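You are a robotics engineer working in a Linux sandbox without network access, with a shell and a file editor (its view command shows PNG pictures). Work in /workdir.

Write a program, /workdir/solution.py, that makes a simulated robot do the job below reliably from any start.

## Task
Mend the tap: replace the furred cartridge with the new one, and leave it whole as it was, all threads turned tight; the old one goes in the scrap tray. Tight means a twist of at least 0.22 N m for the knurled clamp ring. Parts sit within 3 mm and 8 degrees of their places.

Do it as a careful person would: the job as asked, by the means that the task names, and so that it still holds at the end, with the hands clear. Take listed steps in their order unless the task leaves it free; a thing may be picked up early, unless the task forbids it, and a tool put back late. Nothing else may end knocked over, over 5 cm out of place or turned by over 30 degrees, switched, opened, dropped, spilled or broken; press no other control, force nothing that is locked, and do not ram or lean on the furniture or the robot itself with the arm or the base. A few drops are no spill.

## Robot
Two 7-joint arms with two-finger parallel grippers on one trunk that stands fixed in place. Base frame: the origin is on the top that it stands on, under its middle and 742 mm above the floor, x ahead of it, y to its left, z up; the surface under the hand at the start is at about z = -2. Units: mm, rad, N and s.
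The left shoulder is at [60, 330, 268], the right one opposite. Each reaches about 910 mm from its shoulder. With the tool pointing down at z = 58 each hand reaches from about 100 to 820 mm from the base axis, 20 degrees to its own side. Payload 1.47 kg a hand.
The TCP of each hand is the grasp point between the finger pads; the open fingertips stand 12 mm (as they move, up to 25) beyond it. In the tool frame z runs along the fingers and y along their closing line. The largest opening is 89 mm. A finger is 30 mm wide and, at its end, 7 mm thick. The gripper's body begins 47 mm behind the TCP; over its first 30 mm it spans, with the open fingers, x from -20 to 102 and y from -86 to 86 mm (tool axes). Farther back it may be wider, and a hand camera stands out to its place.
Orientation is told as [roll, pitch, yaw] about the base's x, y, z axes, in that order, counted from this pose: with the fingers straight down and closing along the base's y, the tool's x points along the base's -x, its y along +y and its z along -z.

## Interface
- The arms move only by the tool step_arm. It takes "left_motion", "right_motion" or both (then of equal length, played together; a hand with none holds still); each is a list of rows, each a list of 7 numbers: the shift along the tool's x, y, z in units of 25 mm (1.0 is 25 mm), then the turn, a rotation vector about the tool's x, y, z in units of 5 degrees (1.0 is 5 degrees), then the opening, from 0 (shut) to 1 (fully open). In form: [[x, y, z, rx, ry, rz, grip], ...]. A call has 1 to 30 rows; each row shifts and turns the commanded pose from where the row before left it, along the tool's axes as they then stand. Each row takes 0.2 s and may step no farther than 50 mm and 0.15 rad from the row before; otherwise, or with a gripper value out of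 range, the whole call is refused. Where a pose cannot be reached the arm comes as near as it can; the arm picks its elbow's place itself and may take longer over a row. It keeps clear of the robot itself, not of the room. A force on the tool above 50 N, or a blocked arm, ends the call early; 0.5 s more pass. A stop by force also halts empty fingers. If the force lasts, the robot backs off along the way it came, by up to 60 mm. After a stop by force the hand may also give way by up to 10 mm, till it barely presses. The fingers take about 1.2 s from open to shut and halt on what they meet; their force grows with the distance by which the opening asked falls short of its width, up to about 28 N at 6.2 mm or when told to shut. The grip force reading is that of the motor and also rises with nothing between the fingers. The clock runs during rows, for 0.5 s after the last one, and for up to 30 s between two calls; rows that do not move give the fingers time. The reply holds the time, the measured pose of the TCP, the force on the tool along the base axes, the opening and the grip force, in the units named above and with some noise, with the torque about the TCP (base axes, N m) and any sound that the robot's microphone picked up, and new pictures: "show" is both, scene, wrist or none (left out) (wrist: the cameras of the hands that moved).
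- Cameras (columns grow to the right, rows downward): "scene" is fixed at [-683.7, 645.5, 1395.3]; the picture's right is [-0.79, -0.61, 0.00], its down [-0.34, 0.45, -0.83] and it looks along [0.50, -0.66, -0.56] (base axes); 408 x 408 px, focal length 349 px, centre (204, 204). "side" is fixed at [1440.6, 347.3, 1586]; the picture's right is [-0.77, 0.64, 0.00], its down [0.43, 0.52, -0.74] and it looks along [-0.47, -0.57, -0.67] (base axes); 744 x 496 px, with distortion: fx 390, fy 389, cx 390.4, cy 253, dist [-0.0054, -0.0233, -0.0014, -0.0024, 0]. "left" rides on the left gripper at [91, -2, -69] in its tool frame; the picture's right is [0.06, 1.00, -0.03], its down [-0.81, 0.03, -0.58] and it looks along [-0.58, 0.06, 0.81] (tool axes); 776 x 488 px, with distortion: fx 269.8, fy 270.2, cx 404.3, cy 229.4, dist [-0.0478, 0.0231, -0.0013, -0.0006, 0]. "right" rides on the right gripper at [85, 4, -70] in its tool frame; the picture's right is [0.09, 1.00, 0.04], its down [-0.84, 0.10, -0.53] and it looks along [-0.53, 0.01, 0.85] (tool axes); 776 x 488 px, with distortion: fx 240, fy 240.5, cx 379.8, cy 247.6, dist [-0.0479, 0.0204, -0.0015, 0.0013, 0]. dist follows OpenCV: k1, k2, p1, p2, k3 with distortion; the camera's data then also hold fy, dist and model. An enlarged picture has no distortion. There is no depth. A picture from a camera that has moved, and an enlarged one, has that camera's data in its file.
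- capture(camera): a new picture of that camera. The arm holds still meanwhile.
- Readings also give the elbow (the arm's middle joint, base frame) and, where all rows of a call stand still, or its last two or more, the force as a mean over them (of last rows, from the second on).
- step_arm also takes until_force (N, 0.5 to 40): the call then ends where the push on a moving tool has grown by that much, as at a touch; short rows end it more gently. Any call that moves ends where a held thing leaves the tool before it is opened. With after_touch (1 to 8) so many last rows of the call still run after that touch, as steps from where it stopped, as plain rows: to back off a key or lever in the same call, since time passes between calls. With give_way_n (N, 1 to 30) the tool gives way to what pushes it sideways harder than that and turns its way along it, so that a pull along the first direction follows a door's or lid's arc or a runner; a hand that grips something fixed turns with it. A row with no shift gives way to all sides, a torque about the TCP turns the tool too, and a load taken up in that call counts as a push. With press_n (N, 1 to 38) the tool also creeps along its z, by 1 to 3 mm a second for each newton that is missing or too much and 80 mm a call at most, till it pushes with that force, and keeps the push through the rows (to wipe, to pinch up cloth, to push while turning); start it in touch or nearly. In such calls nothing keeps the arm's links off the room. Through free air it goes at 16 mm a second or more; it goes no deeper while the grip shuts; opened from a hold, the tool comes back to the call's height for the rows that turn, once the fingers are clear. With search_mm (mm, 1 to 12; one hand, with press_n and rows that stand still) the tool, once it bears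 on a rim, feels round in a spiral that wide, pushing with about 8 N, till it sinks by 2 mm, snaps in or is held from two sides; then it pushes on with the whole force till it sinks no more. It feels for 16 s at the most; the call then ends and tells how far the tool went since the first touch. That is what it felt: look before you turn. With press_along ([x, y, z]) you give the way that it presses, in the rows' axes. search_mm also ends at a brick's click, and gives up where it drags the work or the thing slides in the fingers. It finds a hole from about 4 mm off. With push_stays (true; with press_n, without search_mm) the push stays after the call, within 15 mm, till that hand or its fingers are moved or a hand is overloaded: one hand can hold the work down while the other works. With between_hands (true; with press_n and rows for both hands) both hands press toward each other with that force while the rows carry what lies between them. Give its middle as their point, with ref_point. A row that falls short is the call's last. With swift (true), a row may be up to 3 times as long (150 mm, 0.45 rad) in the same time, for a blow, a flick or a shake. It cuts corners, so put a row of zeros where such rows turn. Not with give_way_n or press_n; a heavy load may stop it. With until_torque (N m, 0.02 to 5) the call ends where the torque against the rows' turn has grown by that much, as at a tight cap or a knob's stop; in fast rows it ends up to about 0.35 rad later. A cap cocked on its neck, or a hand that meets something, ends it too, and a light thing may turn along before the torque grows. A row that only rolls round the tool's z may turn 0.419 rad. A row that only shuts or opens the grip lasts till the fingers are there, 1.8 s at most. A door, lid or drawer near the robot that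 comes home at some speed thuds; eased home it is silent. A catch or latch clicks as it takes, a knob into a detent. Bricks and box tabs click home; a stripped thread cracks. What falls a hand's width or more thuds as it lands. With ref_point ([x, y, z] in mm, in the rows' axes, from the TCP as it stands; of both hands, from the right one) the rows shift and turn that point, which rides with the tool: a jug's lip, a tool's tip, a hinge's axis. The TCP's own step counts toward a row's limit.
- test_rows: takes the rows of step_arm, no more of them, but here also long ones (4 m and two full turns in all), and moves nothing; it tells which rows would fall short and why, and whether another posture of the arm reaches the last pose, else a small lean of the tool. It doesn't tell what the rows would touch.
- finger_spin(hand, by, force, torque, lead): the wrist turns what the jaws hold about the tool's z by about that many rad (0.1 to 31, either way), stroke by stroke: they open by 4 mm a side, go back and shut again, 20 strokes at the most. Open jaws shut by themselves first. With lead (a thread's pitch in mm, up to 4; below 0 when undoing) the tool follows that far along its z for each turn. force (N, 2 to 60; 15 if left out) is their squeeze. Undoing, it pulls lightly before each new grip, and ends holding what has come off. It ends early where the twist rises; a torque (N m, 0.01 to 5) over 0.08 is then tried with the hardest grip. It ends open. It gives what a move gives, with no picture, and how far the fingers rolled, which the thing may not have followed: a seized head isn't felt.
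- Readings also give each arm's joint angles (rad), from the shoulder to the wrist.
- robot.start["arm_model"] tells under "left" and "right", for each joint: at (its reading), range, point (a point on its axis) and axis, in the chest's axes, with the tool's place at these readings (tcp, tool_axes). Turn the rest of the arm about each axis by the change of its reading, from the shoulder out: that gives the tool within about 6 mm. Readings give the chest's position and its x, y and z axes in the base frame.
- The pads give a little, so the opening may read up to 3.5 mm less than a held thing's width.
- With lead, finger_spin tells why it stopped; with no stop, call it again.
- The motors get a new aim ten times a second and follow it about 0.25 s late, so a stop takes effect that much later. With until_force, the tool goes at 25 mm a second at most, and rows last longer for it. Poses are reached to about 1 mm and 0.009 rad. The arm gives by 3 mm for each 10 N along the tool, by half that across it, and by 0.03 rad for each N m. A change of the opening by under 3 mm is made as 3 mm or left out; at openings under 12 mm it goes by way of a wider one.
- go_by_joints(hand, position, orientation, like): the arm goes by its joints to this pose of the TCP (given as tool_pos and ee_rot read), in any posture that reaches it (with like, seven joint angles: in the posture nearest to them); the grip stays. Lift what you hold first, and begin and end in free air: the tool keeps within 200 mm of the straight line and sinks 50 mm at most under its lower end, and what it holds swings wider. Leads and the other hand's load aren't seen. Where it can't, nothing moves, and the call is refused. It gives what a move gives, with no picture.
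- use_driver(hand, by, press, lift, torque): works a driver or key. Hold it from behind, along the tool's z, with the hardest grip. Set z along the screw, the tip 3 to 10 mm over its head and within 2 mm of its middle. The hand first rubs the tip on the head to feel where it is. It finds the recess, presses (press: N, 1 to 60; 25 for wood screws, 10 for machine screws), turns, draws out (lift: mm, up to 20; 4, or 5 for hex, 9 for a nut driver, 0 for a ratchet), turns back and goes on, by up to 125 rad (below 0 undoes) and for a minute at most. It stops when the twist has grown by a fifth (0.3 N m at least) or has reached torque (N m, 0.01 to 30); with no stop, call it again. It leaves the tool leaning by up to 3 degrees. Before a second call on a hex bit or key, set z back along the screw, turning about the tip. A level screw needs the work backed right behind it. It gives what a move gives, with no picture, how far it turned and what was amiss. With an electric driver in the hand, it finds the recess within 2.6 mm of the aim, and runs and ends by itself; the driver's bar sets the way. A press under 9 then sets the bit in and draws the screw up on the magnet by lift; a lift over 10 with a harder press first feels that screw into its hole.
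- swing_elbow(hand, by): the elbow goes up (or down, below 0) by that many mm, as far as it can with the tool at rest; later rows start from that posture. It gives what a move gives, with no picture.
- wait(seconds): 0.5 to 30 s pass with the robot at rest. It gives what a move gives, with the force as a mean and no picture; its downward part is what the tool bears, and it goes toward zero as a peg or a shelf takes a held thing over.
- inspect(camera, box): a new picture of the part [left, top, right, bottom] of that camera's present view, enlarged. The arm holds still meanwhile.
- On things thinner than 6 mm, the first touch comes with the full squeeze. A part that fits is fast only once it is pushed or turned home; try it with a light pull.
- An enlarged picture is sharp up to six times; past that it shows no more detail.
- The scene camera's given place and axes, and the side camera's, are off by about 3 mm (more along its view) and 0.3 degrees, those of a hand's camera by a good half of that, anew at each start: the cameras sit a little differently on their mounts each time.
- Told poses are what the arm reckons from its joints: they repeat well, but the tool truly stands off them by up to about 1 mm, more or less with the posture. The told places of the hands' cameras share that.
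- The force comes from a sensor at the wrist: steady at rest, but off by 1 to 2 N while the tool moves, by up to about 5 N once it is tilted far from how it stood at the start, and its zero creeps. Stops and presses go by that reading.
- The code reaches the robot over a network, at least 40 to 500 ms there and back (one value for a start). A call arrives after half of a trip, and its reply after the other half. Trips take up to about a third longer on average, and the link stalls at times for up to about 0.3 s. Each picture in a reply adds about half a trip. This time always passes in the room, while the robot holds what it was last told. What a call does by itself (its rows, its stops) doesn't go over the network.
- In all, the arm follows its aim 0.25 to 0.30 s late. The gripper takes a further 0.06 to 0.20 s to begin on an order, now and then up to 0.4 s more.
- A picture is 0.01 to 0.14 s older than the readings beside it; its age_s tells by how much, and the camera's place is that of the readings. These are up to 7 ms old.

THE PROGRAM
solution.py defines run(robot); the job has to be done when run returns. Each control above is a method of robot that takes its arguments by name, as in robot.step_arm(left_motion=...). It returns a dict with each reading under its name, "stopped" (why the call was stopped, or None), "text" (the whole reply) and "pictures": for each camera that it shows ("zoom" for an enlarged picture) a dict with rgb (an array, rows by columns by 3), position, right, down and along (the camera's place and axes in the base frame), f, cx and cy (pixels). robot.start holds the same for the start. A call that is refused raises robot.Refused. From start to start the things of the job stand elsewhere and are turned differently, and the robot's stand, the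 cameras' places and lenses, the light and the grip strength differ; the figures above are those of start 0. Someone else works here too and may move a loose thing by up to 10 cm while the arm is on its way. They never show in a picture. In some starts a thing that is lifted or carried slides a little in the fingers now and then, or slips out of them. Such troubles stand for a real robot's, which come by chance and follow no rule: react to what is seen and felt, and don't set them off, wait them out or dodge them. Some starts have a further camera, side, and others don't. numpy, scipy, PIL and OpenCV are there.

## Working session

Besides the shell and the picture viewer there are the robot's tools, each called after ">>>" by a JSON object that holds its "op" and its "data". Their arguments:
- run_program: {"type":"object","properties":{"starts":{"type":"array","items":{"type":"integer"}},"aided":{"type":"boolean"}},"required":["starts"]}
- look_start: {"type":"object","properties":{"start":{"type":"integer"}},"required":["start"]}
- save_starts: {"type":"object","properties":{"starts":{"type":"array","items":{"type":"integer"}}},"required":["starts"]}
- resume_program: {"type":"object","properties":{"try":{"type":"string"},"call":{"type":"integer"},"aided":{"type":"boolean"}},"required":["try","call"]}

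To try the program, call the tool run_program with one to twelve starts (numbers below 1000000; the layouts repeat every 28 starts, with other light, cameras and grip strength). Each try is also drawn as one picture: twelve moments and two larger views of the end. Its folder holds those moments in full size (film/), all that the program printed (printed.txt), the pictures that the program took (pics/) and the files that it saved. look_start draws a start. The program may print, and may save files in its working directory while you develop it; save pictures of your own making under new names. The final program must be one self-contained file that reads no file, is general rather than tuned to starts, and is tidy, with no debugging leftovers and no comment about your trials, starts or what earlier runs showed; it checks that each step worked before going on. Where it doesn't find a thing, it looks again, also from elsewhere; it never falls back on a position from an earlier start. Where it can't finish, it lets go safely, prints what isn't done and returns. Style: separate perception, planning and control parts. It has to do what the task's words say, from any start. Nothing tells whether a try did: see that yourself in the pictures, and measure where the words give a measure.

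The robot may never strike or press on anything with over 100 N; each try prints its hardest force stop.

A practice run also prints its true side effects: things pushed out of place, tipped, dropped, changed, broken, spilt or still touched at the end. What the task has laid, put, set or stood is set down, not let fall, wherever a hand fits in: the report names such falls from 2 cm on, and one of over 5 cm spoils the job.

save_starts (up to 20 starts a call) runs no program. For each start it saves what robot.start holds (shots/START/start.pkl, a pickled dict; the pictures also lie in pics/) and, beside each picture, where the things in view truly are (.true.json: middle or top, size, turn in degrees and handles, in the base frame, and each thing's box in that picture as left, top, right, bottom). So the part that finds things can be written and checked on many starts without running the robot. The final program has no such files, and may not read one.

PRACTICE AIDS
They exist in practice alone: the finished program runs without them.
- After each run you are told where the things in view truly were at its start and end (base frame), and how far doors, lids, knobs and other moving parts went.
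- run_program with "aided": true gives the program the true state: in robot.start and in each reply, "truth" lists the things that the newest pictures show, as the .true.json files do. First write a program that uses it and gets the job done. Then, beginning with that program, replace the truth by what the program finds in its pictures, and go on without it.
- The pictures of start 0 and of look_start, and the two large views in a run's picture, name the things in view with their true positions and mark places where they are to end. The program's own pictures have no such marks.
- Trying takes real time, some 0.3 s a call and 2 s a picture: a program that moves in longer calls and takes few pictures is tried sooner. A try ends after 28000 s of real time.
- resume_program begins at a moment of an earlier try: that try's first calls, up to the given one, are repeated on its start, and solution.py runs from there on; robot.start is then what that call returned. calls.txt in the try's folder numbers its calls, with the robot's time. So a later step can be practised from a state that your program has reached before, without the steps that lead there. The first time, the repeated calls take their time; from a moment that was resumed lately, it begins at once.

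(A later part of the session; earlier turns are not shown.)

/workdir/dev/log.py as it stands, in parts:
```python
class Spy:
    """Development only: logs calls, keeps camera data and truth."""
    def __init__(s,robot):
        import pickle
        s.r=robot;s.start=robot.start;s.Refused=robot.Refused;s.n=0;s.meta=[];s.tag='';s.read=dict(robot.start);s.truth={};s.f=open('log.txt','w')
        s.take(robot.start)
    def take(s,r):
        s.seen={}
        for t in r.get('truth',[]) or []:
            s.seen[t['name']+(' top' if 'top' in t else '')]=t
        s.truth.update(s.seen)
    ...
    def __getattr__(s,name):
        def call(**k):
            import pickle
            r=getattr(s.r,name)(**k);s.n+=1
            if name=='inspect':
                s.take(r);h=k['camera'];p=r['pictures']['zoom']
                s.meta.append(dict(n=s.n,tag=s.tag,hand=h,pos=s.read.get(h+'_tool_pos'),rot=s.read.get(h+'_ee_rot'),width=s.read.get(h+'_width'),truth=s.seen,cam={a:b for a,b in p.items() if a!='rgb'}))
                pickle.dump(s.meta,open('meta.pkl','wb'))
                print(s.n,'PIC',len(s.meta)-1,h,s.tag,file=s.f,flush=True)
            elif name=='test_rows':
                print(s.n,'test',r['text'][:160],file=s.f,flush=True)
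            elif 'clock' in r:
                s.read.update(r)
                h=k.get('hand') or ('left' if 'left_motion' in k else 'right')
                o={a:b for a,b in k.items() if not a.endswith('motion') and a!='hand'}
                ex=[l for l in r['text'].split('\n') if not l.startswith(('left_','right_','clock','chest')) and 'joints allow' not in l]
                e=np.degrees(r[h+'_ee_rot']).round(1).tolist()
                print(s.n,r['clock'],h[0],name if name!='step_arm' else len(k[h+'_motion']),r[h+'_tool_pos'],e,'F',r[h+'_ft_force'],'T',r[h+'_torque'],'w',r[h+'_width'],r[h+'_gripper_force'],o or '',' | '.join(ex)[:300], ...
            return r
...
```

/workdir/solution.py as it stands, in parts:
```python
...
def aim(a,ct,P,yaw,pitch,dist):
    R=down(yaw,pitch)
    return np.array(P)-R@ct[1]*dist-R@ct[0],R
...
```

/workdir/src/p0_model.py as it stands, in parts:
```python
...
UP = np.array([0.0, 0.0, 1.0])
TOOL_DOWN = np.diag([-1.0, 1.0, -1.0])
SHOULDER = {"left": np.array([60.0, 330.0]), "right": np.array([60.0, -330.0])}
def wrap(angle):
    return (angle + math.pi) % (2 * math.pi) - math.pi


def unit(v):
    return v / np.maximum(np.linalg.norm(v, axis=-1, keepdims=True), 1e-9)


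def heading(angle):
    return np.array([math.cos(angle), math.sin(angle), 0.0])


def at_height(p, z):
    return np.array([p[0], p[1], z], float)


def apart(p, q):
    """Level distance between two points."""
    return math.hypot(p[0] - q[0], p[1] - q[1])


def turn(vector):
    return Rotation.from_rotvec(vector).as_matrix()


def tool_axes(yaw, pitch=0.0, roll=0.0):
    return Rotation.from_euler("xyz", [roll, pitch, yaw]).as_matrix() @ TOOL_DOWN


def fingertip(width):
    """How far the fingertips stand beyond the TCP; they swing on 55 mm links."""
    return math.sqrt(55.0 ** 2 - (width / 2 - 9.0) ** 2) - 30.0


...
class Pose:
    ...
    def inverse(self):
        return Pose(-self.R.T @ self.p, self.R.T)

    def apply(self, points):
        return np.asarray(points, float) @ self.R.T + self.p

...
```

View /workdir/v/a.png

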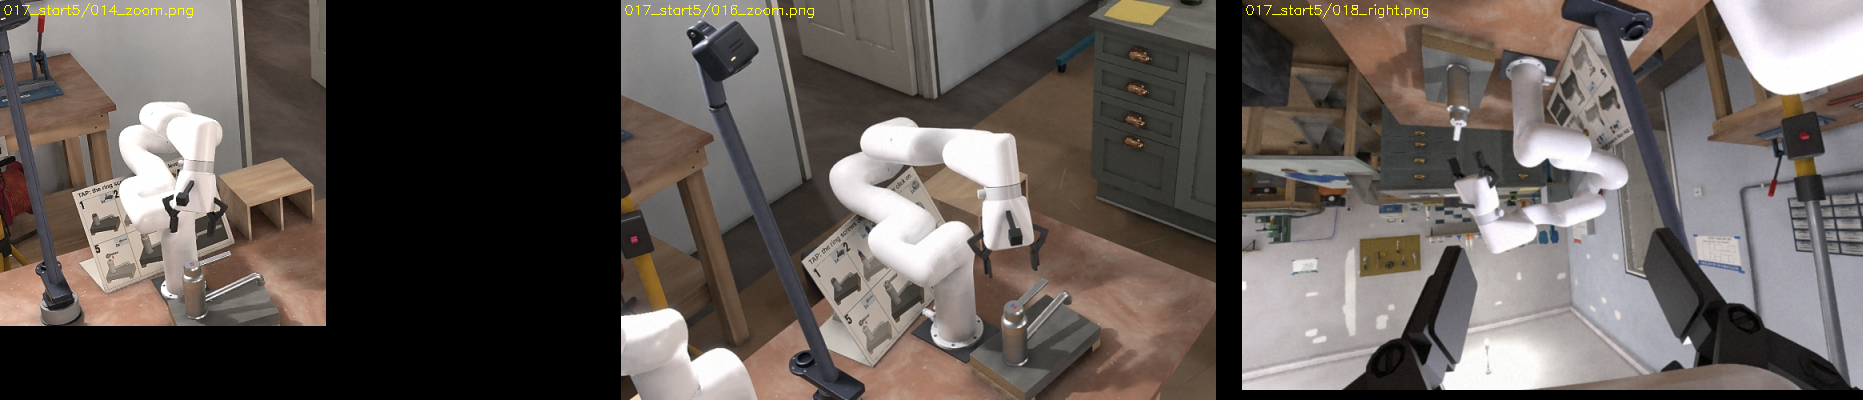

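```bash
cd /workdir; cat > src/p3_control.py <<'E'

# ======================================================================================
# Control
# ======================================================================================

class Trouble(Exception):
    """A step did not work."""


class Blocked(Trouble):
    """The arm did not get where it was sent."""


class Dropped(Trouble):
    """What the hand held has left it."""


def lean_and_yaw(R):
    """Splits a tool's orientation into its lean from straight down and its yaw."""
    axis = np.cross(-UP, R[:, 2])
    lean = unit(axis) * math.atan2(np.linalg.norm(axis), -R[2, 2])
    return lean, Pose(UP, turn(-lean) @ R @ TOOL_DOWN).yaw


def outward(hand, p):
    """The yaw in the middle of the wrist's range: the camera faces away from the shoulder."""
    d = p[:2] - SHOULDER[hand]
    return math.atan2(d[1], d[0]) + math.pi


class Arm:
    """One arm. It keeps track of the commanded pose (aim) and of what the jaws hold."""

    FULL_OPENING = 89.0
    SIDE_GIVE = 0.12
    AXIAL_GIVE = 0.4

    def __init__(self, robot, hand, readings):
        self.robot, self.hand, self.readings = robot, hand, readings
        self.aim = self.pose
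        self.opening = 1.0
        self.held_width = None
        self.zero = self.reading("ft_force")
        self.heard = ""

    def reading(self, name):
        return np.array(self.readings[f"{self.hand}_{name}"], float)

    @property
    def pose(self):
        roll, pitch, yaw = self.reading("ee_rot")
        return Pose(self.reading("tool_pos"), tool_axes(yaw, pitch, roll))

    @property
    def p(self):
        return self.reading("tool_pos")

    @property
    def yaw(self):
        return lean_and_yaw(self.pose.R)[1]

    @property
    def width(self):
        return float(self.reading("width"))

    @property
    def force(self):
        return self.reading("ft_force") - self.zero

    def tare(self):
        self.zero = self.reading("ft_force")

    def row(self, start, end):
        step = start.inverse() @ end
        spin = np.degrees(Rotation.from_matrix(step.R).as_rotvec())
        return [float(v) for v in (*(step.p / 25), *(spin / 5), self.opening)]

    def rest_rows(self, count):
        return [[0.0] * 6 + [self.opening]] * count

    def rows_through(self, goals, mm=40.0, rad=0.13):
        """Rows from the aim straight through the goals, turning the way the wrist has room for."""
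        rows, last = [], self.aim
        lean, yaw = lean_and_yaw(last.R)
        wrist = self.reading("joint angles")[6] * (1 if self.hand == "left" else -1)
        middle = outward(self.hand, last.p) + wrist
        state = np.array([*last.p, *lean, middle + wrap(yaw - middle)])
        for goal in goals:
            lean, yaw = lean_and_yaw(goal.R)
            middle = outward(self.hand, goal.p)
            end = np.array([*goal.p, *lean, middle + wrap(yaw - middle)])
            way = end - state
            count = max(1, math.ceil(max(np.linalg.norm(way[:3]) / mm, np.linalg.norm(way[3:]) / rad)))
            for s in np.linspace(state, end, count + 1)[1:]:
                pose = Pose(s[:3], turn(s[3:6]) @ tool_axes(s[6]))
                rows.append(self.row(last, pose))
                last = pose
            state = end
        return rows

    def take_in(self, reply):
        self.readings.update(reply)
        self.heard += "".join(line for line in reply["text"].splitlines() if line.startswith("heard"))
        if reply["stopped"]:
            self.aim = self.pose
        if self.held_width is not None and (self.width < self.held_width - 3
                                            or "left the tool" in (reply["stopped"] or "")):
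            self.held_width = None
            raise Dropped("the part left the fingers")
        return reply["stopped"]

    def send(self, rows, **options):
        """Plays the rows and returns why they stopped, or None."""
        for i in range(0, len(rows), 30):
            stopped = self.take_in(self.robot.step_arm(**{f"{self.hand}_motion": rows[i:i + 30]}, **options))
            if stopped:
                return stopped
        return None

    def reaches(self, goals):
        self.aim = self.pose
        try:
            reply = self.robot.test_rows(**{f"{self.hand}_motion": self.rows_through(goals, 400.0, 1.0)})
        except self.robot.Refused:
            return False
        return "fall short" not in reply["text"]

    def go(self, *goals, mm=40.0, width=None):
        """Moves through free air."""
        if width is not None:
            self.opening = min(1.0, width / self.FULL_OPENING)
        self.aim = self.pose
        rows = self.rows_through(goals, mm)
        self.aim = goals[-1]
        stopped = self.send(rows)
        if stopped:
            raise Blocked(stopped)

    def settle(self, goal, within=0.5):
        """Takes out the error that a move has left, and zeroes the force there."""
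        self.aim = self.pose
        for gain in (1.0, 0.8, 0.6, 0.6):
            miss = Rotation.from_matrix(goal.R @ self.pose.R.T).as_rotvec()
            self.nudge(gain * (goal.p - self.p), gain * miss)
            if apart(goal.p, self.p) < within:
                break
        self.aim = self.pose
        self.tare()

    def nudge(self, shift=(0, 0, 0), spin=(0, 0, 0), mm=10.0, **options):
        """Shifts and turns the aim along the base axes, then rests for a steady force."""
        start, shift, spin = self.aim, np.array(shift, float), np.array(spin, float)
        count = max(1, math.ceil(max(np.linalg.norm(shift) / mm, np.linalg.norm(spin) / 0.14)))
        way = [Pose(start.p + t * shift, turn(t * spin) @ start.R) for t in np.linspace(0, 1, count + 1)]
        self.aim = way[-1]
        return self.send([self.row(a, b) for a, b in zip(way, way[1:])] + self.rest_rows(2), **options)

    def lower(self, z, force, mm=3.0):
        """Sinks to a height or to a touch; True if it touched."""
        return self.nudge((z - self.p[2]) * UP, mm=mm, until_force=force) is not None

    def bear(self, rise):
        """Shifts the aim up or down while in touch, giving way to the sideways force."""
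        side = self.force[:2]
        give = np.clip(self.SIDE_GIVE * side, -1, 1) * (np.linalg.norm(side) > 0.8)
        self.nudge((*give, rise))
        return self.force[2]

    def relax(self):
        """Takes the load off the tool without moving it."""
        for _ in range(4):
            force = self.force
            if np.linalg.norm(force) < 2.5:
                break
            self.nudge(force * (self.SIDE_GIVE, self.SIDE_GIVE, self.AXIAL_GIVE * 0.8))

    def twist(self, angle, rise=0.0, rad=0.2, **options):
        """Rolls the tool about its own axis; with the tool down, anticlockwise seen from above."""
        count = math.ceil(abs(angle) / rad)
        step = Pose(-rise / count * UP, turn(-angle / count * UP))
        rows = [self.row(self.aim, self.aim @ step)] * count
        self.aim = self.aim @ Pose(-rise * UP, turn(-angle * UP))
        stopped = self.send(rows + self.rest_rows(2), **options)
        if options:
            self.aim = self.pose
        return stopped

    def set_jaws(self, width):
        self.held_width = None
        self.opening = min(1.0, width / self.FULL_OPENING)
        self.send(self.rest_rows(3))

    def grip(self, width):
        """Shuts the jaws; True if they hold something of that width."""
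        self.set_jaws(0.0)
        if abs(self.width - width) < 2.5:
            self.held_width = self.width
        return self.held_width is not None

    def wait(self, seconds):
        self.take_in(self.robot.wait(seconds=seconds))

    def raise_elbow(self):
        self.take_in(self.robot.swing_elbow(hand=self.hand, by=150))

E
python3 - <<'E'
s=open('/workdir/dev/log.py').read()
s=s.replace("r[h+'_gripper_force'],o or ''","r[h+'_gripper_force'],'el',int(r[h+'_elbow'][2]),o or ''").replace("s.take(robot.start)","s.take(robot.start);s.t0=__import__('time').time()",1)
s=s.replace("""print(s.n,'PIC',len(s.meta)-1,h,s.tag,""","""print(s.n,'PIC',len(s.meta)-1,h,s.tag,'rt',int(__import__('time').time()-s.t0),""")
s=s.replace("and 'joints allow' not in l]","and 'joints allow' not in l and 'so far' not in l]\n                if 'leant' in r['text']: print('LEANT',s.n,ex)")
open('/workdir/dev/log.py','w').write(s)
E
cat > dev/stat2.py <<'E'

def run(robot):
    import time;t0=time.time()
    robot=Spy(robot)
    try: main(robot)
    except Trouble as e: print('TROUBLE',e)
    print('real',int(t0%100000),int(time.time()-t0))
def main(robot):
    rd=dict(robot.start);arms={h:Arm(robot,h,rd) for h in SHOULDER}
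    T=robot.truth;s=T['mixer tap']['size'][0]/250;z0=T['mixer tap']['foot_top_z'][0];D=np.array(T['tap dome']['centre']);ty=math.radians(T['tap dome']['yaw'])
    mount={}
    for h,a in arms.items():
        p=robot.start['pictures'][h];mount[h]=a.pose.inverse()@Pose(p['position'],np.c_[p['right'],p['down'],p['along']])
    def look(a,P,f,tag):
        robot.tag=tag;p=robot.start['pictures'][a.hand];c=(a.pose@mount[a.hand]).inverse().apply(P)
        k=np.clip(f/p['f'],1,6);size=np.array([776,488.]);uv=np.array([p['cx'],p['cy']])+p['f']*c[:2]/c[2]
        lo=np.clip(uv-size/k/2,0,size-size/k);robot.inspect(camera=a.hand,box=[int(v) for v in (*lo,*(lo+size/k))])
    P=lambda p,yaw,pitch=0.:Pose(np.array(p,float),tool_axes(yaw,pitch))
    order=sorted(arms,key=lambda h:-abs(arms[h].p[1]))
    for h in order:
        a=arms[h];sg=1 if h=='left' else -1;a.go(P([330,sg*420,520],math.pi,.2));a.raise_elbow()
    h0=min(arms,key=lambda h:abs(apart(D,SHOULDER[h])-380))
    for h in sorted(arms,key=lambda h:h==h0):
        a=arms[h];sg=1 if h=='left' else -1
        for q,pit in(((330,420),.2),((440,250),.3),((330,80),.2)):
            a.go(P([q[0],sg*q[1],520],math.pi,pit));look(a,(a.pose@mount[h]).p+a.pose.R@[-160,0,500],380,'survey')
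        if h!=h0: a.go(P([330,sg*690,420],outward(h,np.array([330,sg*690]))))
    a=arms[h0];yl=ty if abs(wrap(ty-outward(h0,D)))<1.57 else ty+math.pi;y0=outward(h0,D)
    top=z0+208*s;L=at_height(D,top)
    a.go(P(at_height(D,380),y0))
    for rel,back,up in((-1.5,60,90),(-1.5,-10,60),(0,40,60),(1.5,-10,60),(1.5,60,90)):
        a.go(P(L+back*heading(y0+rel)+up*UP,y0+rel));look(a,L,1100,'calib')
    for n,zb,w in(('lever',183.9,42.1),('dome',152,53.7)):
        g=P(at_height(D,z0+(zb+3)*s+fingertip(w*s)),yl);hv=P(g.p+50*UP,yl)
        a.go(P(at_height(D,300),yl),hv,width=w*s+22);a.settle(hv);look(a,g.p-10*UP,700,'near '+n);a.lower(g.p[2],8,5);a.grip(w*s);a.bear(0);z=a.p[2];fs=[];a.heard=''
        a.bear(2.5)
        for i in range(14):
            fs.append(round(-a.bear(1.),1))
            if a.p[2]>z+3: break
        print(n,'s',s,'tip force',round(20.4*s**3,1),'max',max(fs),a.heard,'grip',a.reading('gripper_force'))
        if not a.heard:
            a.nudge((z+3-a.aim.p[2])*UP,mm=2);print('  back',a.force,a.p[2]-z)
            a.nudge(18*UP,mm=25);print('  tug',a.heard,a.force,a.p[2]-z)
            if not a.heard: look(a,a.p,400,'x');print(T['mixer tap'],T['tap lever']);return
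        a.go(P(at_height(D,300),yl));look(a,a.p-15*UP,600,'held '+n);print('  tap moved',np.array(T['mixer tap']['centre'])-[t for t in robot.start['truth'] if t['name']=='mixer tap'][0]['centre'],'tilt',T['tap '+n]['tilt'])
        u=1 if T['new cartridge']['centre'][1]>D[1] else -1
        q=np.array([380,D[1]+u*(280 if n=='lever' else 180),0]);yp=u*math.pi/2+yl-ty if n=='lever' else outward(h0,q)
        if abs(wrap(yp-outward(h0,q)))>2.6: yp=outward(h0,q)+2.5*np.sign(wrap(yp-outward(h0,q)))
        try:
            a.go(P(at_height(q,300),yp),P(at_height(q,55),yp));a.tare();a.lower(z0+15,4);a.set_jaws(w*s+22);a.go(P(a.p+50*UP,yp));look(a,at_height(q,10),700,'near '+n);a.go(P(at_height(q,300),yp));look(a,at_height(q,10),700,'far '+n)
        except Dropped:
            print('dropped',n,a.p);a.wait(2);q=a.p;a.go(P(at_height(q,420),outward(h0,q)),width=89);look(a,at_height(q,0),300,'lost '+n);print(robot.seen.get('tap '+n));return
E
cat src/p0_model.py src/p3_control.py dev/log.py dev/stat2.py > solution.py
```

```text
(no output)
```

>>> {"op": "run_program", "data": {"starts": [3,31,2,6,8,12,14,18], "aided": true}}

```text
start 3: the program ran to its end; ended at 127 s after 74 calls; force stops 0; side effects: none; picture: runs/018_start3/film.png
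truly, at the start (base frame, mm): mixer tap middle [188.0, -104.0, 76.0], turned -96.0 degrees; new cartridge middle [254.0, 242.0, 40.0], turned -55.0 degrees; tap dome middle [195.0, -39.0, 157.0], turned -96.0 degrees; tap lever middle [191.0, -77.0, 190.0], turned -96.0 degrees; scrap tray top [253.0, 400.0, 0.0], turned -90.0 degrees; tap leaflet middle [649.0, -122.0, 129.0], turned -84.0 degrees; cartridge stand middle [255.0, 243.0, 5.0], turned -86.0 degrees
truly, at the end (base frame, mm): mixer tap middle [189.0, -104.0, 76.0], turned -96.0 degrees; new cartridge middle [254.0, 242.0, 40.0], turned -55.0 degrees; knurled clamp ring middle [196.0, -39.0, 153.0], turned -96.0 degrees; tap dome middle [380.0, 140.0, 10.0], turned -31.0 degrees; tap lever middle [380.0, 279.0, 12.0], turned 90.0 degrees; furred cartridge middle [195.0, -39.0, 156.0], turned -96.0 degrees; scrap tray top [253.0, 400.0, 0.0], turned -90.0 degrees; cartridge stand middle [255.0, 243.0, 5.0], turned -86.0 degrees; scrap tray middle [253.0, 400.0, 13.0], turned -90.0 degrees; tap leaflet middle [649.0, -122.0, 129.0], turned -84.0 degrees
lever s 0.968 tip force 18.5 max 18.9  grip 27.0
  back [-0.1  5.  -9.2] 0.5
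  tug heard: pop [-0.2 -0.1 -0.8] 21.599999999999994
  tap moved [1. 1. 0.] tilt 1
dome s 0.968 tip force 18.5 max 10.3 heard: pop grip 27.1
  tap moved [1. 0. 0.] tilt 0
real 63575 129

start 31: the program ran to its end; ended at 119 s after 74 calls; force stops 0; side effects: none; picture: runs/018_start31/film.png
truly, at the start (base frame, mm): mixer tap middle [188.0, -104.0, 76.0], turned -96.0 degrees; new cartridge middle [254.0, 242.0, 40.0], turned -55.0 degrees; tap dome middle [195.0, -39.0, 157.0], turned -96.0 degrees; tap lever middle [191.0, -77.0, 190.0], turned -96.0 degrees; scrap tray top [253.0, 400.0, 0.0], turned -90.0 degrees; cartridge stand middle [255.0, 243.0, 5.0], turned -86.0 degrees; tap leaflet middle [649.0, -122.0, 129.0], turned -84.0 degrees; scrap tray middle [253.0, 400.0, 13.0], turned -90.0 degrees
truly, at the end (base frame, mm): mixer tap middle [189.0, -105.0, 76.0], turned -96.0 degrees; new cartridge middle [254.0, 242.0, 40.0], turned -55.0 degrees; knurled clamp ring middle [196.0, -40.0, 153.0], turned -96.0 degrees; tap dome middle [381.0, 139.0, 10.0], turned -31.0 degrees; tap lever middle [378.0, 278.0, 12.0], turned 91.0 degrees; furred cartridge middle [195.0, -40.0, 156.0], turned -96.0 degrees; scrap tray top [253.0, 400.0, 0.0], turned -90.0 degrees; cartridge stand middle [255.0, 243.0, 5.0], turned -86.0 degrees; scrap tray middle [253.0, 400.0, 13.0], turned -90.0 degrees; tap leaflet middle [649.0, -122.0, 129.0], turned -84.0 degrees
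lever s 0.968 tip force 18.5 max 15.2 heard: pop grip 27.3
  tap moved [1. 0. 0.] tilt 1
dome s 0.968 tip force 18.5 max 10.4 heard: pop grip 27.8
  tap moved [ 1. -1.  0.] tilt 0
real 63583 114

start 2: the program ran to its end; ended at 112 s after 73 calls; force stops 0; side effects: none; picture: runs/018_start2/film.png
truly, at the start (base frame, mm): mixer tap middle [283.0, -88.0, 76.0], turned -59.0 degrees; new cartridge middle [222.0, 300.0, 39.0], turned -24.0 degrees; tap dome middle [248.0, -31.0, 158.0], turned -59.0 degrees; tap lever middle [269.0, -64.0, 192.0], turned -59.0 degrees; scrap tray top [189.0, 507.0, -1.0], turned -64.0 degrees; tap leaflet middle [638.0, -15.0, 128.0], turned -89.0 degrees
truly, at the end (base frame, mm): mixer tap middle [283.0, -87.0, 76.0], turned -58.0 degrees; new cartridge middle [222.0, 300.0, 39.0], turned -24.0 degrees; knurled clamp ring middle [248.0, -31.0, 155.0], turned 159.0 degrees; tap dome middle [380.0, 150.0, 9.0], turned -123.0 degrees; tap lever middle [376.0, 287.0, 12.0], turned 98.0 degrees; furred cartridge middle [247.0, -32.0, 157.0], turned -58.0 degrees; scrap tray top [189.0, 507.0, -1.0], turned -64.0 degrees; cartridge stand middle [223.0, 301.0, 5.0], turned -79.0 degrees; tap leaflet middle [638.0, -15.0, 128.0], turned -89.0 degrees
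lever s 0.98 tip force 19.2 max 8.2 heard: pop grip 27.5
  tap moved [0. 1. 0.] tilt 0
dome s 0.98 tip force 19.2 max 10.0 heard: pop grip 27.8
  tap moved [0. 1. 0.] tilt 0
real 63554 113

start 6: the program ran to its end; ended at 125 s after 79 calls; force stops 0; side effects: none; picture: runs/018_start6/film.png
truly, at the start (base frame, mm): mixer tap middle [249.0, 173.0, 71.0], turned 22.0 degrees; new cartridge middle [167.0, -15.0, 34.0], turned -71.0 degrees; tap dome middle [188.0, 149.0, 153.0], turned 22.0 degrees; tap lever middle [224.0, 163.0, 186.0], turned 22.0 degrees; scrap tray top [182.0, -157.0, -6.0], turned 89.0 degrees
truly, at the end (base frame, mm): mixer tap middle [248.0, 173.0, 71.0], turned 22.0 degrees; new cartridge middle [167.0, -15.0, 34.0], turned -71.0 degrees; knurled clamp ring middle [187.0, 149.0, 150.0], turned -161.0 degrees; tap dome middle [379.0, -31.0, 4.0], turned 44.0 degrees; tap lever middle [379.0, -168.0, 7.0], turned -90.0 degrees; furred cartridge middle [188.0, 148.0, 152.0], turned 22.0 degrees; scrap tray top [182.0, -157.0, -6.0], turned 89.0 degrees; cartridge stand middle [168.0, -15.0, -1.0], turned 91.0 degrees; scrap tray middle [182.0, -157.0, 9.0], turned 89.0 degrees
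lever s 0.976 tip force 19.0 max 18.3  grip 28.1
  back [ -2.9  -1.2 -11.2] 0.09999999999999432
  tug heard: pop [-0.2 -0.2 -0.6] 21.69999999999999
  tap moved [-1.  0.  0.] tilt 1
dome s 0.976 tip force 19.0 max 14.0 heard: pop grip 27.7
  tap moved [-1.  0.  0.] tilt 0
real 63554 128

start 8: the program ran to its end; ended at 78 s after 46 calls; force stops 0; side effects: none; picture: runs/018_start8/film.png
truly, at the start (base frame, mm): mixer tap middle [318.0, -164.0, 85.0], turned -154.0 degrees; new cartridge middle [256.0, 167.0, 44.0], turned 5.0 degrees; tap dome middle [383.0, -131.0, 176.0], turned -154.0 degrees; tap lever middle [345.0, -150.0, 213.0], turned -154.0 degrees; scrap tray top [228.0, 362.0, -1.0], turned -77.0 degrees; cartridge stand middle [257.0, 169.0, 5.0], turned -83.0 degrees
truly, at the end (base frame, mm): mixer tap middle [318.0, -164.0, 85.0], turned -154.0 degrees; new cartridge middle [256.0, 167.0, 44.0], turned 5.0 degrees; tap dome middle [383.0, -131.0, 176.0], turned -154.0 degrees; tap lever middle [399.0, 200.0, 13.0], turned 83.0 degrees; furred cartridge middle [383.0, -129.0, 175.0], turned -154.0 degrees; scrap tray top [228.0, 362.0, -1.0], turned -77.0 degrees; cartridge stand middle [257.0, 169.0, 5.0], turned -83.0 degrees
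lever s 1.088 tip force 26.3 max 16.0 heard: pop grip 27.4
  tap moved [0. 0. 0.] tilt 1
dropped lever [380.8 151.1  59.4]
{'name': 'tap lever', 'centre': [399.0, 200.0, 13.0], 'size': [132.0, 46.0, 37.0], 'yaw': 83.0, 'tilt': 0, 'foot_top_z': [-5.0, 32.0]}
real 63553 70

start 12: the program ran to its end; ended at 141 s after 77 calls; force stops 0; side effects: none; picture: runs/018_start12/film.png
truly, at the start (base frame, mm): mixer tap middle [384.0, -198.0, 75.0], turned -59.0 degrees; new cartridge middle [127.0, 13.0, 39.0], turned 63.0 degrees; tap dome middle [350.0, -143.0, 156.0], turned -59.0 degrees; tap lever middle [370.0, -175.0, 189.0], turned -59.0 degrees; scrap tray top [35.0, 149.0, -1.0], turned -60.0 degrees; tap leaflet middle [614.0, 26.0, 128.0], turned -52.0 degrees
truly, at the end (base frame, mm): mixer tap middle [384.0, -197.0, 75.0], turned -59.0 degrees; new cartridge middle [127.0, 13.0, 39.0], turned 63.0 degrees; knurled clamp ring middle [350.0, -142.0, 152.0], turned -58.0 degrees; tap dome middle [381.0, 37.0, 9.0], turned -130.0 degrees; tap lever middle [382.0, 173.0, 12.0], turned 92.0 degrees; furred cartridge middle [349.0, -142.0, 154.0], turned -59.0 degrees; scrap tray top [35.0, 149.0, -1.0], turned -60.0 degrees; tap leaflet middle [624.0, 24.0, 128.0], turned -53.0 degrees; cartridge stand middle [126.0, 14.0, 4.0], turned -57.0 degrees
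lever s 0.964 tip force 18.3 max 18.7  grip 27.1
  back [ -2.6   2.5 -10.2] 0.09999999999999432
  tug heard: pop [ 0.2  0.1 -0.6] 20.799999999999983
  tap moved [-1.  0.  0.] tilt 1
dome s 0.964 tip force 18.3 max 13.3 heard: pop grip 27.1
  tap moved [0. 1. 0.] tilt 0
real 63575 147

start 14: the program ran to its end; ended at 128 s after 71 calls; force stops 0; side effects: none; picture: runs/018_start14/film.png
truly, at the start (base frame, mm): mixer tap middle [277.0, 461.0, 79.0], turned 62.0 degrees; new cartridge middle [219.0, 10.0, 41.0], turned 69.0 degrees; tap dome middle [244.0, 402.0, 163.0], turned 62.0 degrees; tap lever middle [263.0, 437.0, 198.0], turned 62.0 degrees; scrap tray top [197.0, -183.0, -1.0], turned 91.0 degrees; cartridge stand middle [218.0, 11.0, 5.0], turned 59.0 degrees
truly, at the end (base frame, mm): mixer tap middle [277.0, 461.0, 79.0], turned 62.0 degrees; new cartridge middle [219.0, 10.0, 41.0], turned 69.0 degrees; tap dome middle [381.0, 221.0, 10.0], turned -19.0 degrees; tap lever middle [379.0, 84.0, 13.0], turned -90.0 degrees; scrap tray top [197.0, -183.0, -1.0], turned 91.0 degrees; cartridge stand middle [218.0, 11.0, 5.0], turned 59.0 degrees
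lever s 1.004 tip force 20.6 max 17.2 heard: pop grip 27.1
  tap moved [0. 0. 0.] tilt 0
dome s 1.004 tip force 20.6 max 0.4 heard: pop grip 27.6
  tap moved [0. 0. 0.] tilt 0
real 63576 123

start 18: the program ran to its end; ended at 121 s after 69 calls; force stops 0; side effects: none; picture: runs/018_start18/film.png
truly, at the start (base frame, mm): mixer tap middle [260.0, 172.0, 74.0], turned 92.0 degrees; new cartridge middle [129.0, -27.0, 36.0], turned -175.0 degrees; tap dome middle [262.0, 104.0, 159.0], turned 92.0 degrees; tap lever middle [261.0, 144.0, 194.0], turned 92.0 degrees; scrap tray top [125.0, -170.0, -6.0], turned 91.0 degrees
truly, at the end (base frame, mm): mixer tap middle [260.0, 172.0, 74.0], turned 92.0 degrees; new cartridge middle [129.0, -27.0, 36.0], turned -175.0 degrees; knurled clamp ring middle [262.0, 103.0, 156.0], turned 92.0 degrees; tap dome middle [380.0, -77.0, 5.0], turned 128.0 degrees; tap lever middle [381.0, -216.0, 8.0], turned -90.0 degrees; furred cartridge middle [263.0, 103.0, 158.0], turned 92.0 degrees; scrap tray top [125.0, -170.0, -6.0], turned 91.0 degrees; cartridge stand middle [128.0, -28.0, 0.0], turned 92.0 degrees; scrap tray middle [125.0, -170.0, 8.0], turned 91.0 degrees
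lever s 1.016 tip force 21.4 max 16.1 heard: pop grip 27.4
  tap moved [0. 0. 0.] tilt 0
dome s 1.016 tip force 21.4 max 8.5 heard: pop grip 27.8
  tap moved [0. 0. 0.] tilt 0
real 63554 119
```

```bash
cd /workdir && ls && cat src/p0_model.py && cat src/p3_control.py
```

```text
dev
lst.py
mont.py
pics
pr.sh
runs
shots
solution.py
src
start0
v
"""Mends the mixer tap: lever, dome and ring off, cartridges changed, and all put back.

The file has five parts: the shapes of the things, perception, planning, control and the job.
Lengths are in mm, angles in rad, forces in N and torques in N m.
"""
import math
from dataclasses import dataclass

import cv2
import numpy as np
from scipy import ndimage
from scipy.spatial.transform import Rotation

# ======================================================================================
# Geometry and the shapes of the things
# ======================================================================================

UP = np.array([0.0, 0.0, 1.0])
TOOL_DOWN = np.diag([-1.0, 1.0, -1.0])
SHOULDER = {"left": np.array([60.0, 330.0]), "right": np.array([60.0, -330.0])}


def wrap(angle):
    return (angle + math.pi) % (2 * math.pi) - math.pi


def unit(v):
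    return v / np.maximum(np.linalg.norm(v, axis=-1, keepdims=True), 1e-9)


def heading(angle):
    return np.array([math.cos(angle), math.sin(angle), 0.0])


def at_height(p, z):
    return np.array([p[0], p[1], z], float)


def apart(p, q):
    """Level distance between two points."""
    return math.hypot(p[0] - q[0], p[1] - q[1])


def turn(vector):
    return Rotation.from_rotvec(vector).as_matrix()


def tool_axes(yaw, pitch=0.0, roll=0.0):
    return Rotation.from_euler("xyz", [roll, pitch, yaw]).as_matrix() @ TOOL_DOWN


def fingertip(width):
    """How far the fingertips stand beyond the TCP; they swing on 55 mm links."""
    return math.sqrt(55.0 ** 2 - (width / 2 - 9.0) ** 2) - 30.0


@dataclass
class Pose:
    p: np.ndarray
    R: np.ndarray

    @staticmethod
    def upright(p, yaw=0.0):
        return Pose(np.array(p, float), turn(yaw * UP))

    def __matmul__(self, other):
        return Pose(self.p + self.R @ other.p, self.R @ other.R)

    def inverse(self):
        return Pose(-self.R.T @ self.p, self.R.T)

    def apply(self, points):
        return np.asarray(points, float) @ self.R.T + self.p

    @property
    def yaw(self):
        return math.atan2(self.R[1, 0] - self.R[0, 1], self.R[0, 0] + self.R[1, 1])

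    @property
    def tilt(self):
        return math.acos(np.clip(self.R[2, 2], -1, 1))


# ======================================================================================
# Control
# ======================================================================================

class Trouble(Exception):
    """A step did not work."""


class Blocked(Trouble):
    """The arm did not get where it was sent."""


class Dropped(Trouble):
    """What the hand held has left it."""


def lean_and_yaw(R):
    """Splits a tool's orientation into its lean from straight down and its yaw."""
    axis = np.cross(-UP, R[:, 2])
    lean = unit(axis) * math.atan2(np.linalg.norm(axis), -R[2, 2])
    return lean, Pose(UP, turn(-lean) @ R @ TOOL_DOWN).yaw


def outward(hand, p):
    """The yaw in the middle of the wrist's range: the camera faces away from the shoulder."""
    d = p[:2] - SHOULDER[hand]
    return math.atan2(d[1], d[0]) + math.pi


class Arm:
    """One arm. It keeps track of the commanded pose (aim) and of what the jaws hold."""

    FULL_OPENING = 89.0
    SIDE_GIVE = 0.12
    AXIAL_GIVE = 0.4

    def __init__(self, robot, hand, readings):
        self.robot, self.hand, self.readings = robot, hand, readings
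        self.aim = self.pose
        self.opening = 1.0
        self.held_width = None
        self.zero = self.reading("ft_force")
        self.heard = ""

    def reading(self, name):
        return np.array(self.readings[f"{self.hand}_{name}"], float)

    @property
    def pose(self):
        roll, pitch, yaw = self.reading("ee_rot")
        return Pose(self.reading("tool_pos"), tool_axes(yaw, pitch, roll))

    @property
    def p(self):
        return self.reading("tool_pos")

    @property
    def yaw(self):
        return lean_and_yaw(self.pose.R)[1]

    @property
    def width(self):
        return float(self.reading("width"))

    @property
    def force(self):
        return self.reading("ft_force") - self.zero

    def tare(self):
        self.zero = self.reading("ft_force")

    def row(self, start, end):
        step = start.inverse() @ end
        spin = np.degrees(Rotation.from_matrix(step.R).as_rotvec())
        return [float(v) for v in (*(step.p / 25), *(spin / 5), self.opening)]

    def rest_rows(self, count):
        return [[0.0] * 6 + [self.opening]] * count

    def rows_through(self, goals, mm=40.0, rad=0.13):
        """Rows from the aim straight through the goals, turning the way the wrist has room for."""
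        rows, last = [], self.aim
        lean, yaw = lean_and_yaw(last.R)
        wrist = self.reading("joint angles")[6] * (1 if self.hand == "left" else -1)
        middle = outward(self.hand, last.p) + wrist
        state = np.array([*last.p, *lean, middle + wrap(yaw - middle)])
        for goal in goals:
            lean, yaw = lean_and_yaw(goal.R)
            middle = outward(self.hand, goal.p)
            end = np.array([*goal.p, *lean, middle + wrap(yaw - middle)])
            way = end - state
            count = max(1, math.ceil(max(np.linalg.norm(way[:3]) / mm, np.linalg.norm(way[3:]) / rad)))
            for s in np.linspace(state, end, count + 1)[1:]:
                pose = Pose(s[:3], turn(s[3:6]) @ tool_axes(s[6]))
                rows.append(self.row(last, pose))
                last = pose
            state = end
        return rows

    def take_in(self, reply):
        self.readings.update(reply)
        self.heard += "".join(line for line in reply["text"].splitlines() if line.startswith("heard"))
        if reply["stopped"]:
            self.aim = self.pose
        if self.held_width is not None and (self.width < self.held_width - 3
                                            or "left the tool" in (reply["stopped"] or "")):
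            self.held_width = None
            raise Dropped("the part left the fingers")
        return reply["stopped"]

    def send(self, rows, **options):
        """Plays the rows and returns why they stopped, or None."""
        for i in range(0, len(rows), 30):
            stopped = self.take_in(self.robot.step_arm(**{f"{self.hand}_motion": rows[i:i + 30]}, **options))
            if stopped:
                return stopped
        return None

    def reaches(self, goals):
        self.aim = self.pose
        try:
            reply = self.robot.test_rows(**{f"{self.hand}_motion": self.rows_through(goals, 400.0, 1.0)})
        except self.robot.Refused:
            return False
        return "fall short" not in reply["text"]

    def go(self, *goals, mm=40.0, width=None):
        """Moves through free air."""
        if width is not None:
            self.opening = min(1.0, width / self.FULL_OPENING)
        self.aim = self.pose
        rows = self.rows_through(goals, mm)
        self.aim = goals[-1]
        stopped = self.send(rows)
        if stopped:
            raise Blocked(stopped)

    def settle(self, goal, within=0.5):
        """Takes out the error that a move has left, and zeroes the force there."""
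        self.aim = self.pose
        for gain in (1.0, 0.8, 0.6, 0.6):
            miss = Rotation.from_matrix(goal.R @ self.pose.R.T).as_rotvec()
            self.nudge(gain * (goal.p - self.p), gain * miss)
            if apart(goal.p, self.p) < within:
                break
        self.aim = self.pose
        self.tare()

    def nudge(self, shift=(0, 0, 0), spin=(0, 0, 0), mm=10.0, **options):
        """Shifts and turns the aim along the base axes, then rests for a steady force."""
        start, shift, spin = self.aim, np.array(shift, float), np.array(spin, float)
        count = max(1, math.ceil(max(np.linalg.norm(shift) / mm, np.linalg.norm(spin) / 0.14)))
        way = [Pose(start.p + t * shift, turn(t * spin) @ start.R) for t in np.linspace(0, 1, count + 1)]
        self.aim = way[-1]
        return self.send([self.row(a, b) for a, b in zip(way, way[1:])] + self.rest_rows(2), **options)

    def lower(self, z, force, mm=3.0):
        """Sinks to a height or to a touch; True if it touched."""
        return self.nudge((z - self.p[2]) * UP, mm=mm, until_force=force) is not None

    def bear(self, rise):
        """Shifts the aim up or down while in touch, giving way to the sideways force."""
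        side = self.force[:2]
        give = np.clip(self.SIDE_GIVE * side, -1, 1) * (np.linalg.norm(side) > 0.8)
        self.nudge((*give, rise))
        return self.force[2]

    def relax(self):
        """Takes the load off the tool without moving it."""
        for _ in range(4):
            force = self.force
            if np.linalg.norm(force) < 2.5:
                break
            self.nudge(force * (self.SIDE_GIVE, self.SIDE_GIVE, self.AXIAL_GIVE * 0.8))

    def twist(self, angle, rise=0.0, rad=0.2, **options):
        """Rolls the tool about its own axis; with the tool down, anticlockwise seen from above."""
        count = math.ceil(abs(angle) / rad)
        step = Pose(-rise / count * UP, turn(-angle / count * UP))
        rows = [self.row(self.aim, self.aim @ step)] * count
        self.aim = self.aim @ Pose(-rise * UP, turn(-angle * UP))
        stopped = self.send(rows + self.rest_rows(2), **options)
        if options:
            self.aim = self.pose
        return stopped

    def set_jaws(self, width):
        self.held_width = None
        self.opening = min(1.0, width / self.FULL_OPENING)
        self.send(self.rest_rows(3))

    def grip(self, width):
        """Shuts the jaws; True if they hold something of that width."""
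        self.set_jaws(0.0)
        if abs(self.width - width) < 2.5:
            self.held_width = self.width
        return self.held_width is not None

    def wait(self, seconds):
        self.take_in(self.robot.wait(seconds=seconds))

    def raise_elbow(self):
        self.take_in(self.robot.swing_elbow(hand=self.hand, by=150))
```

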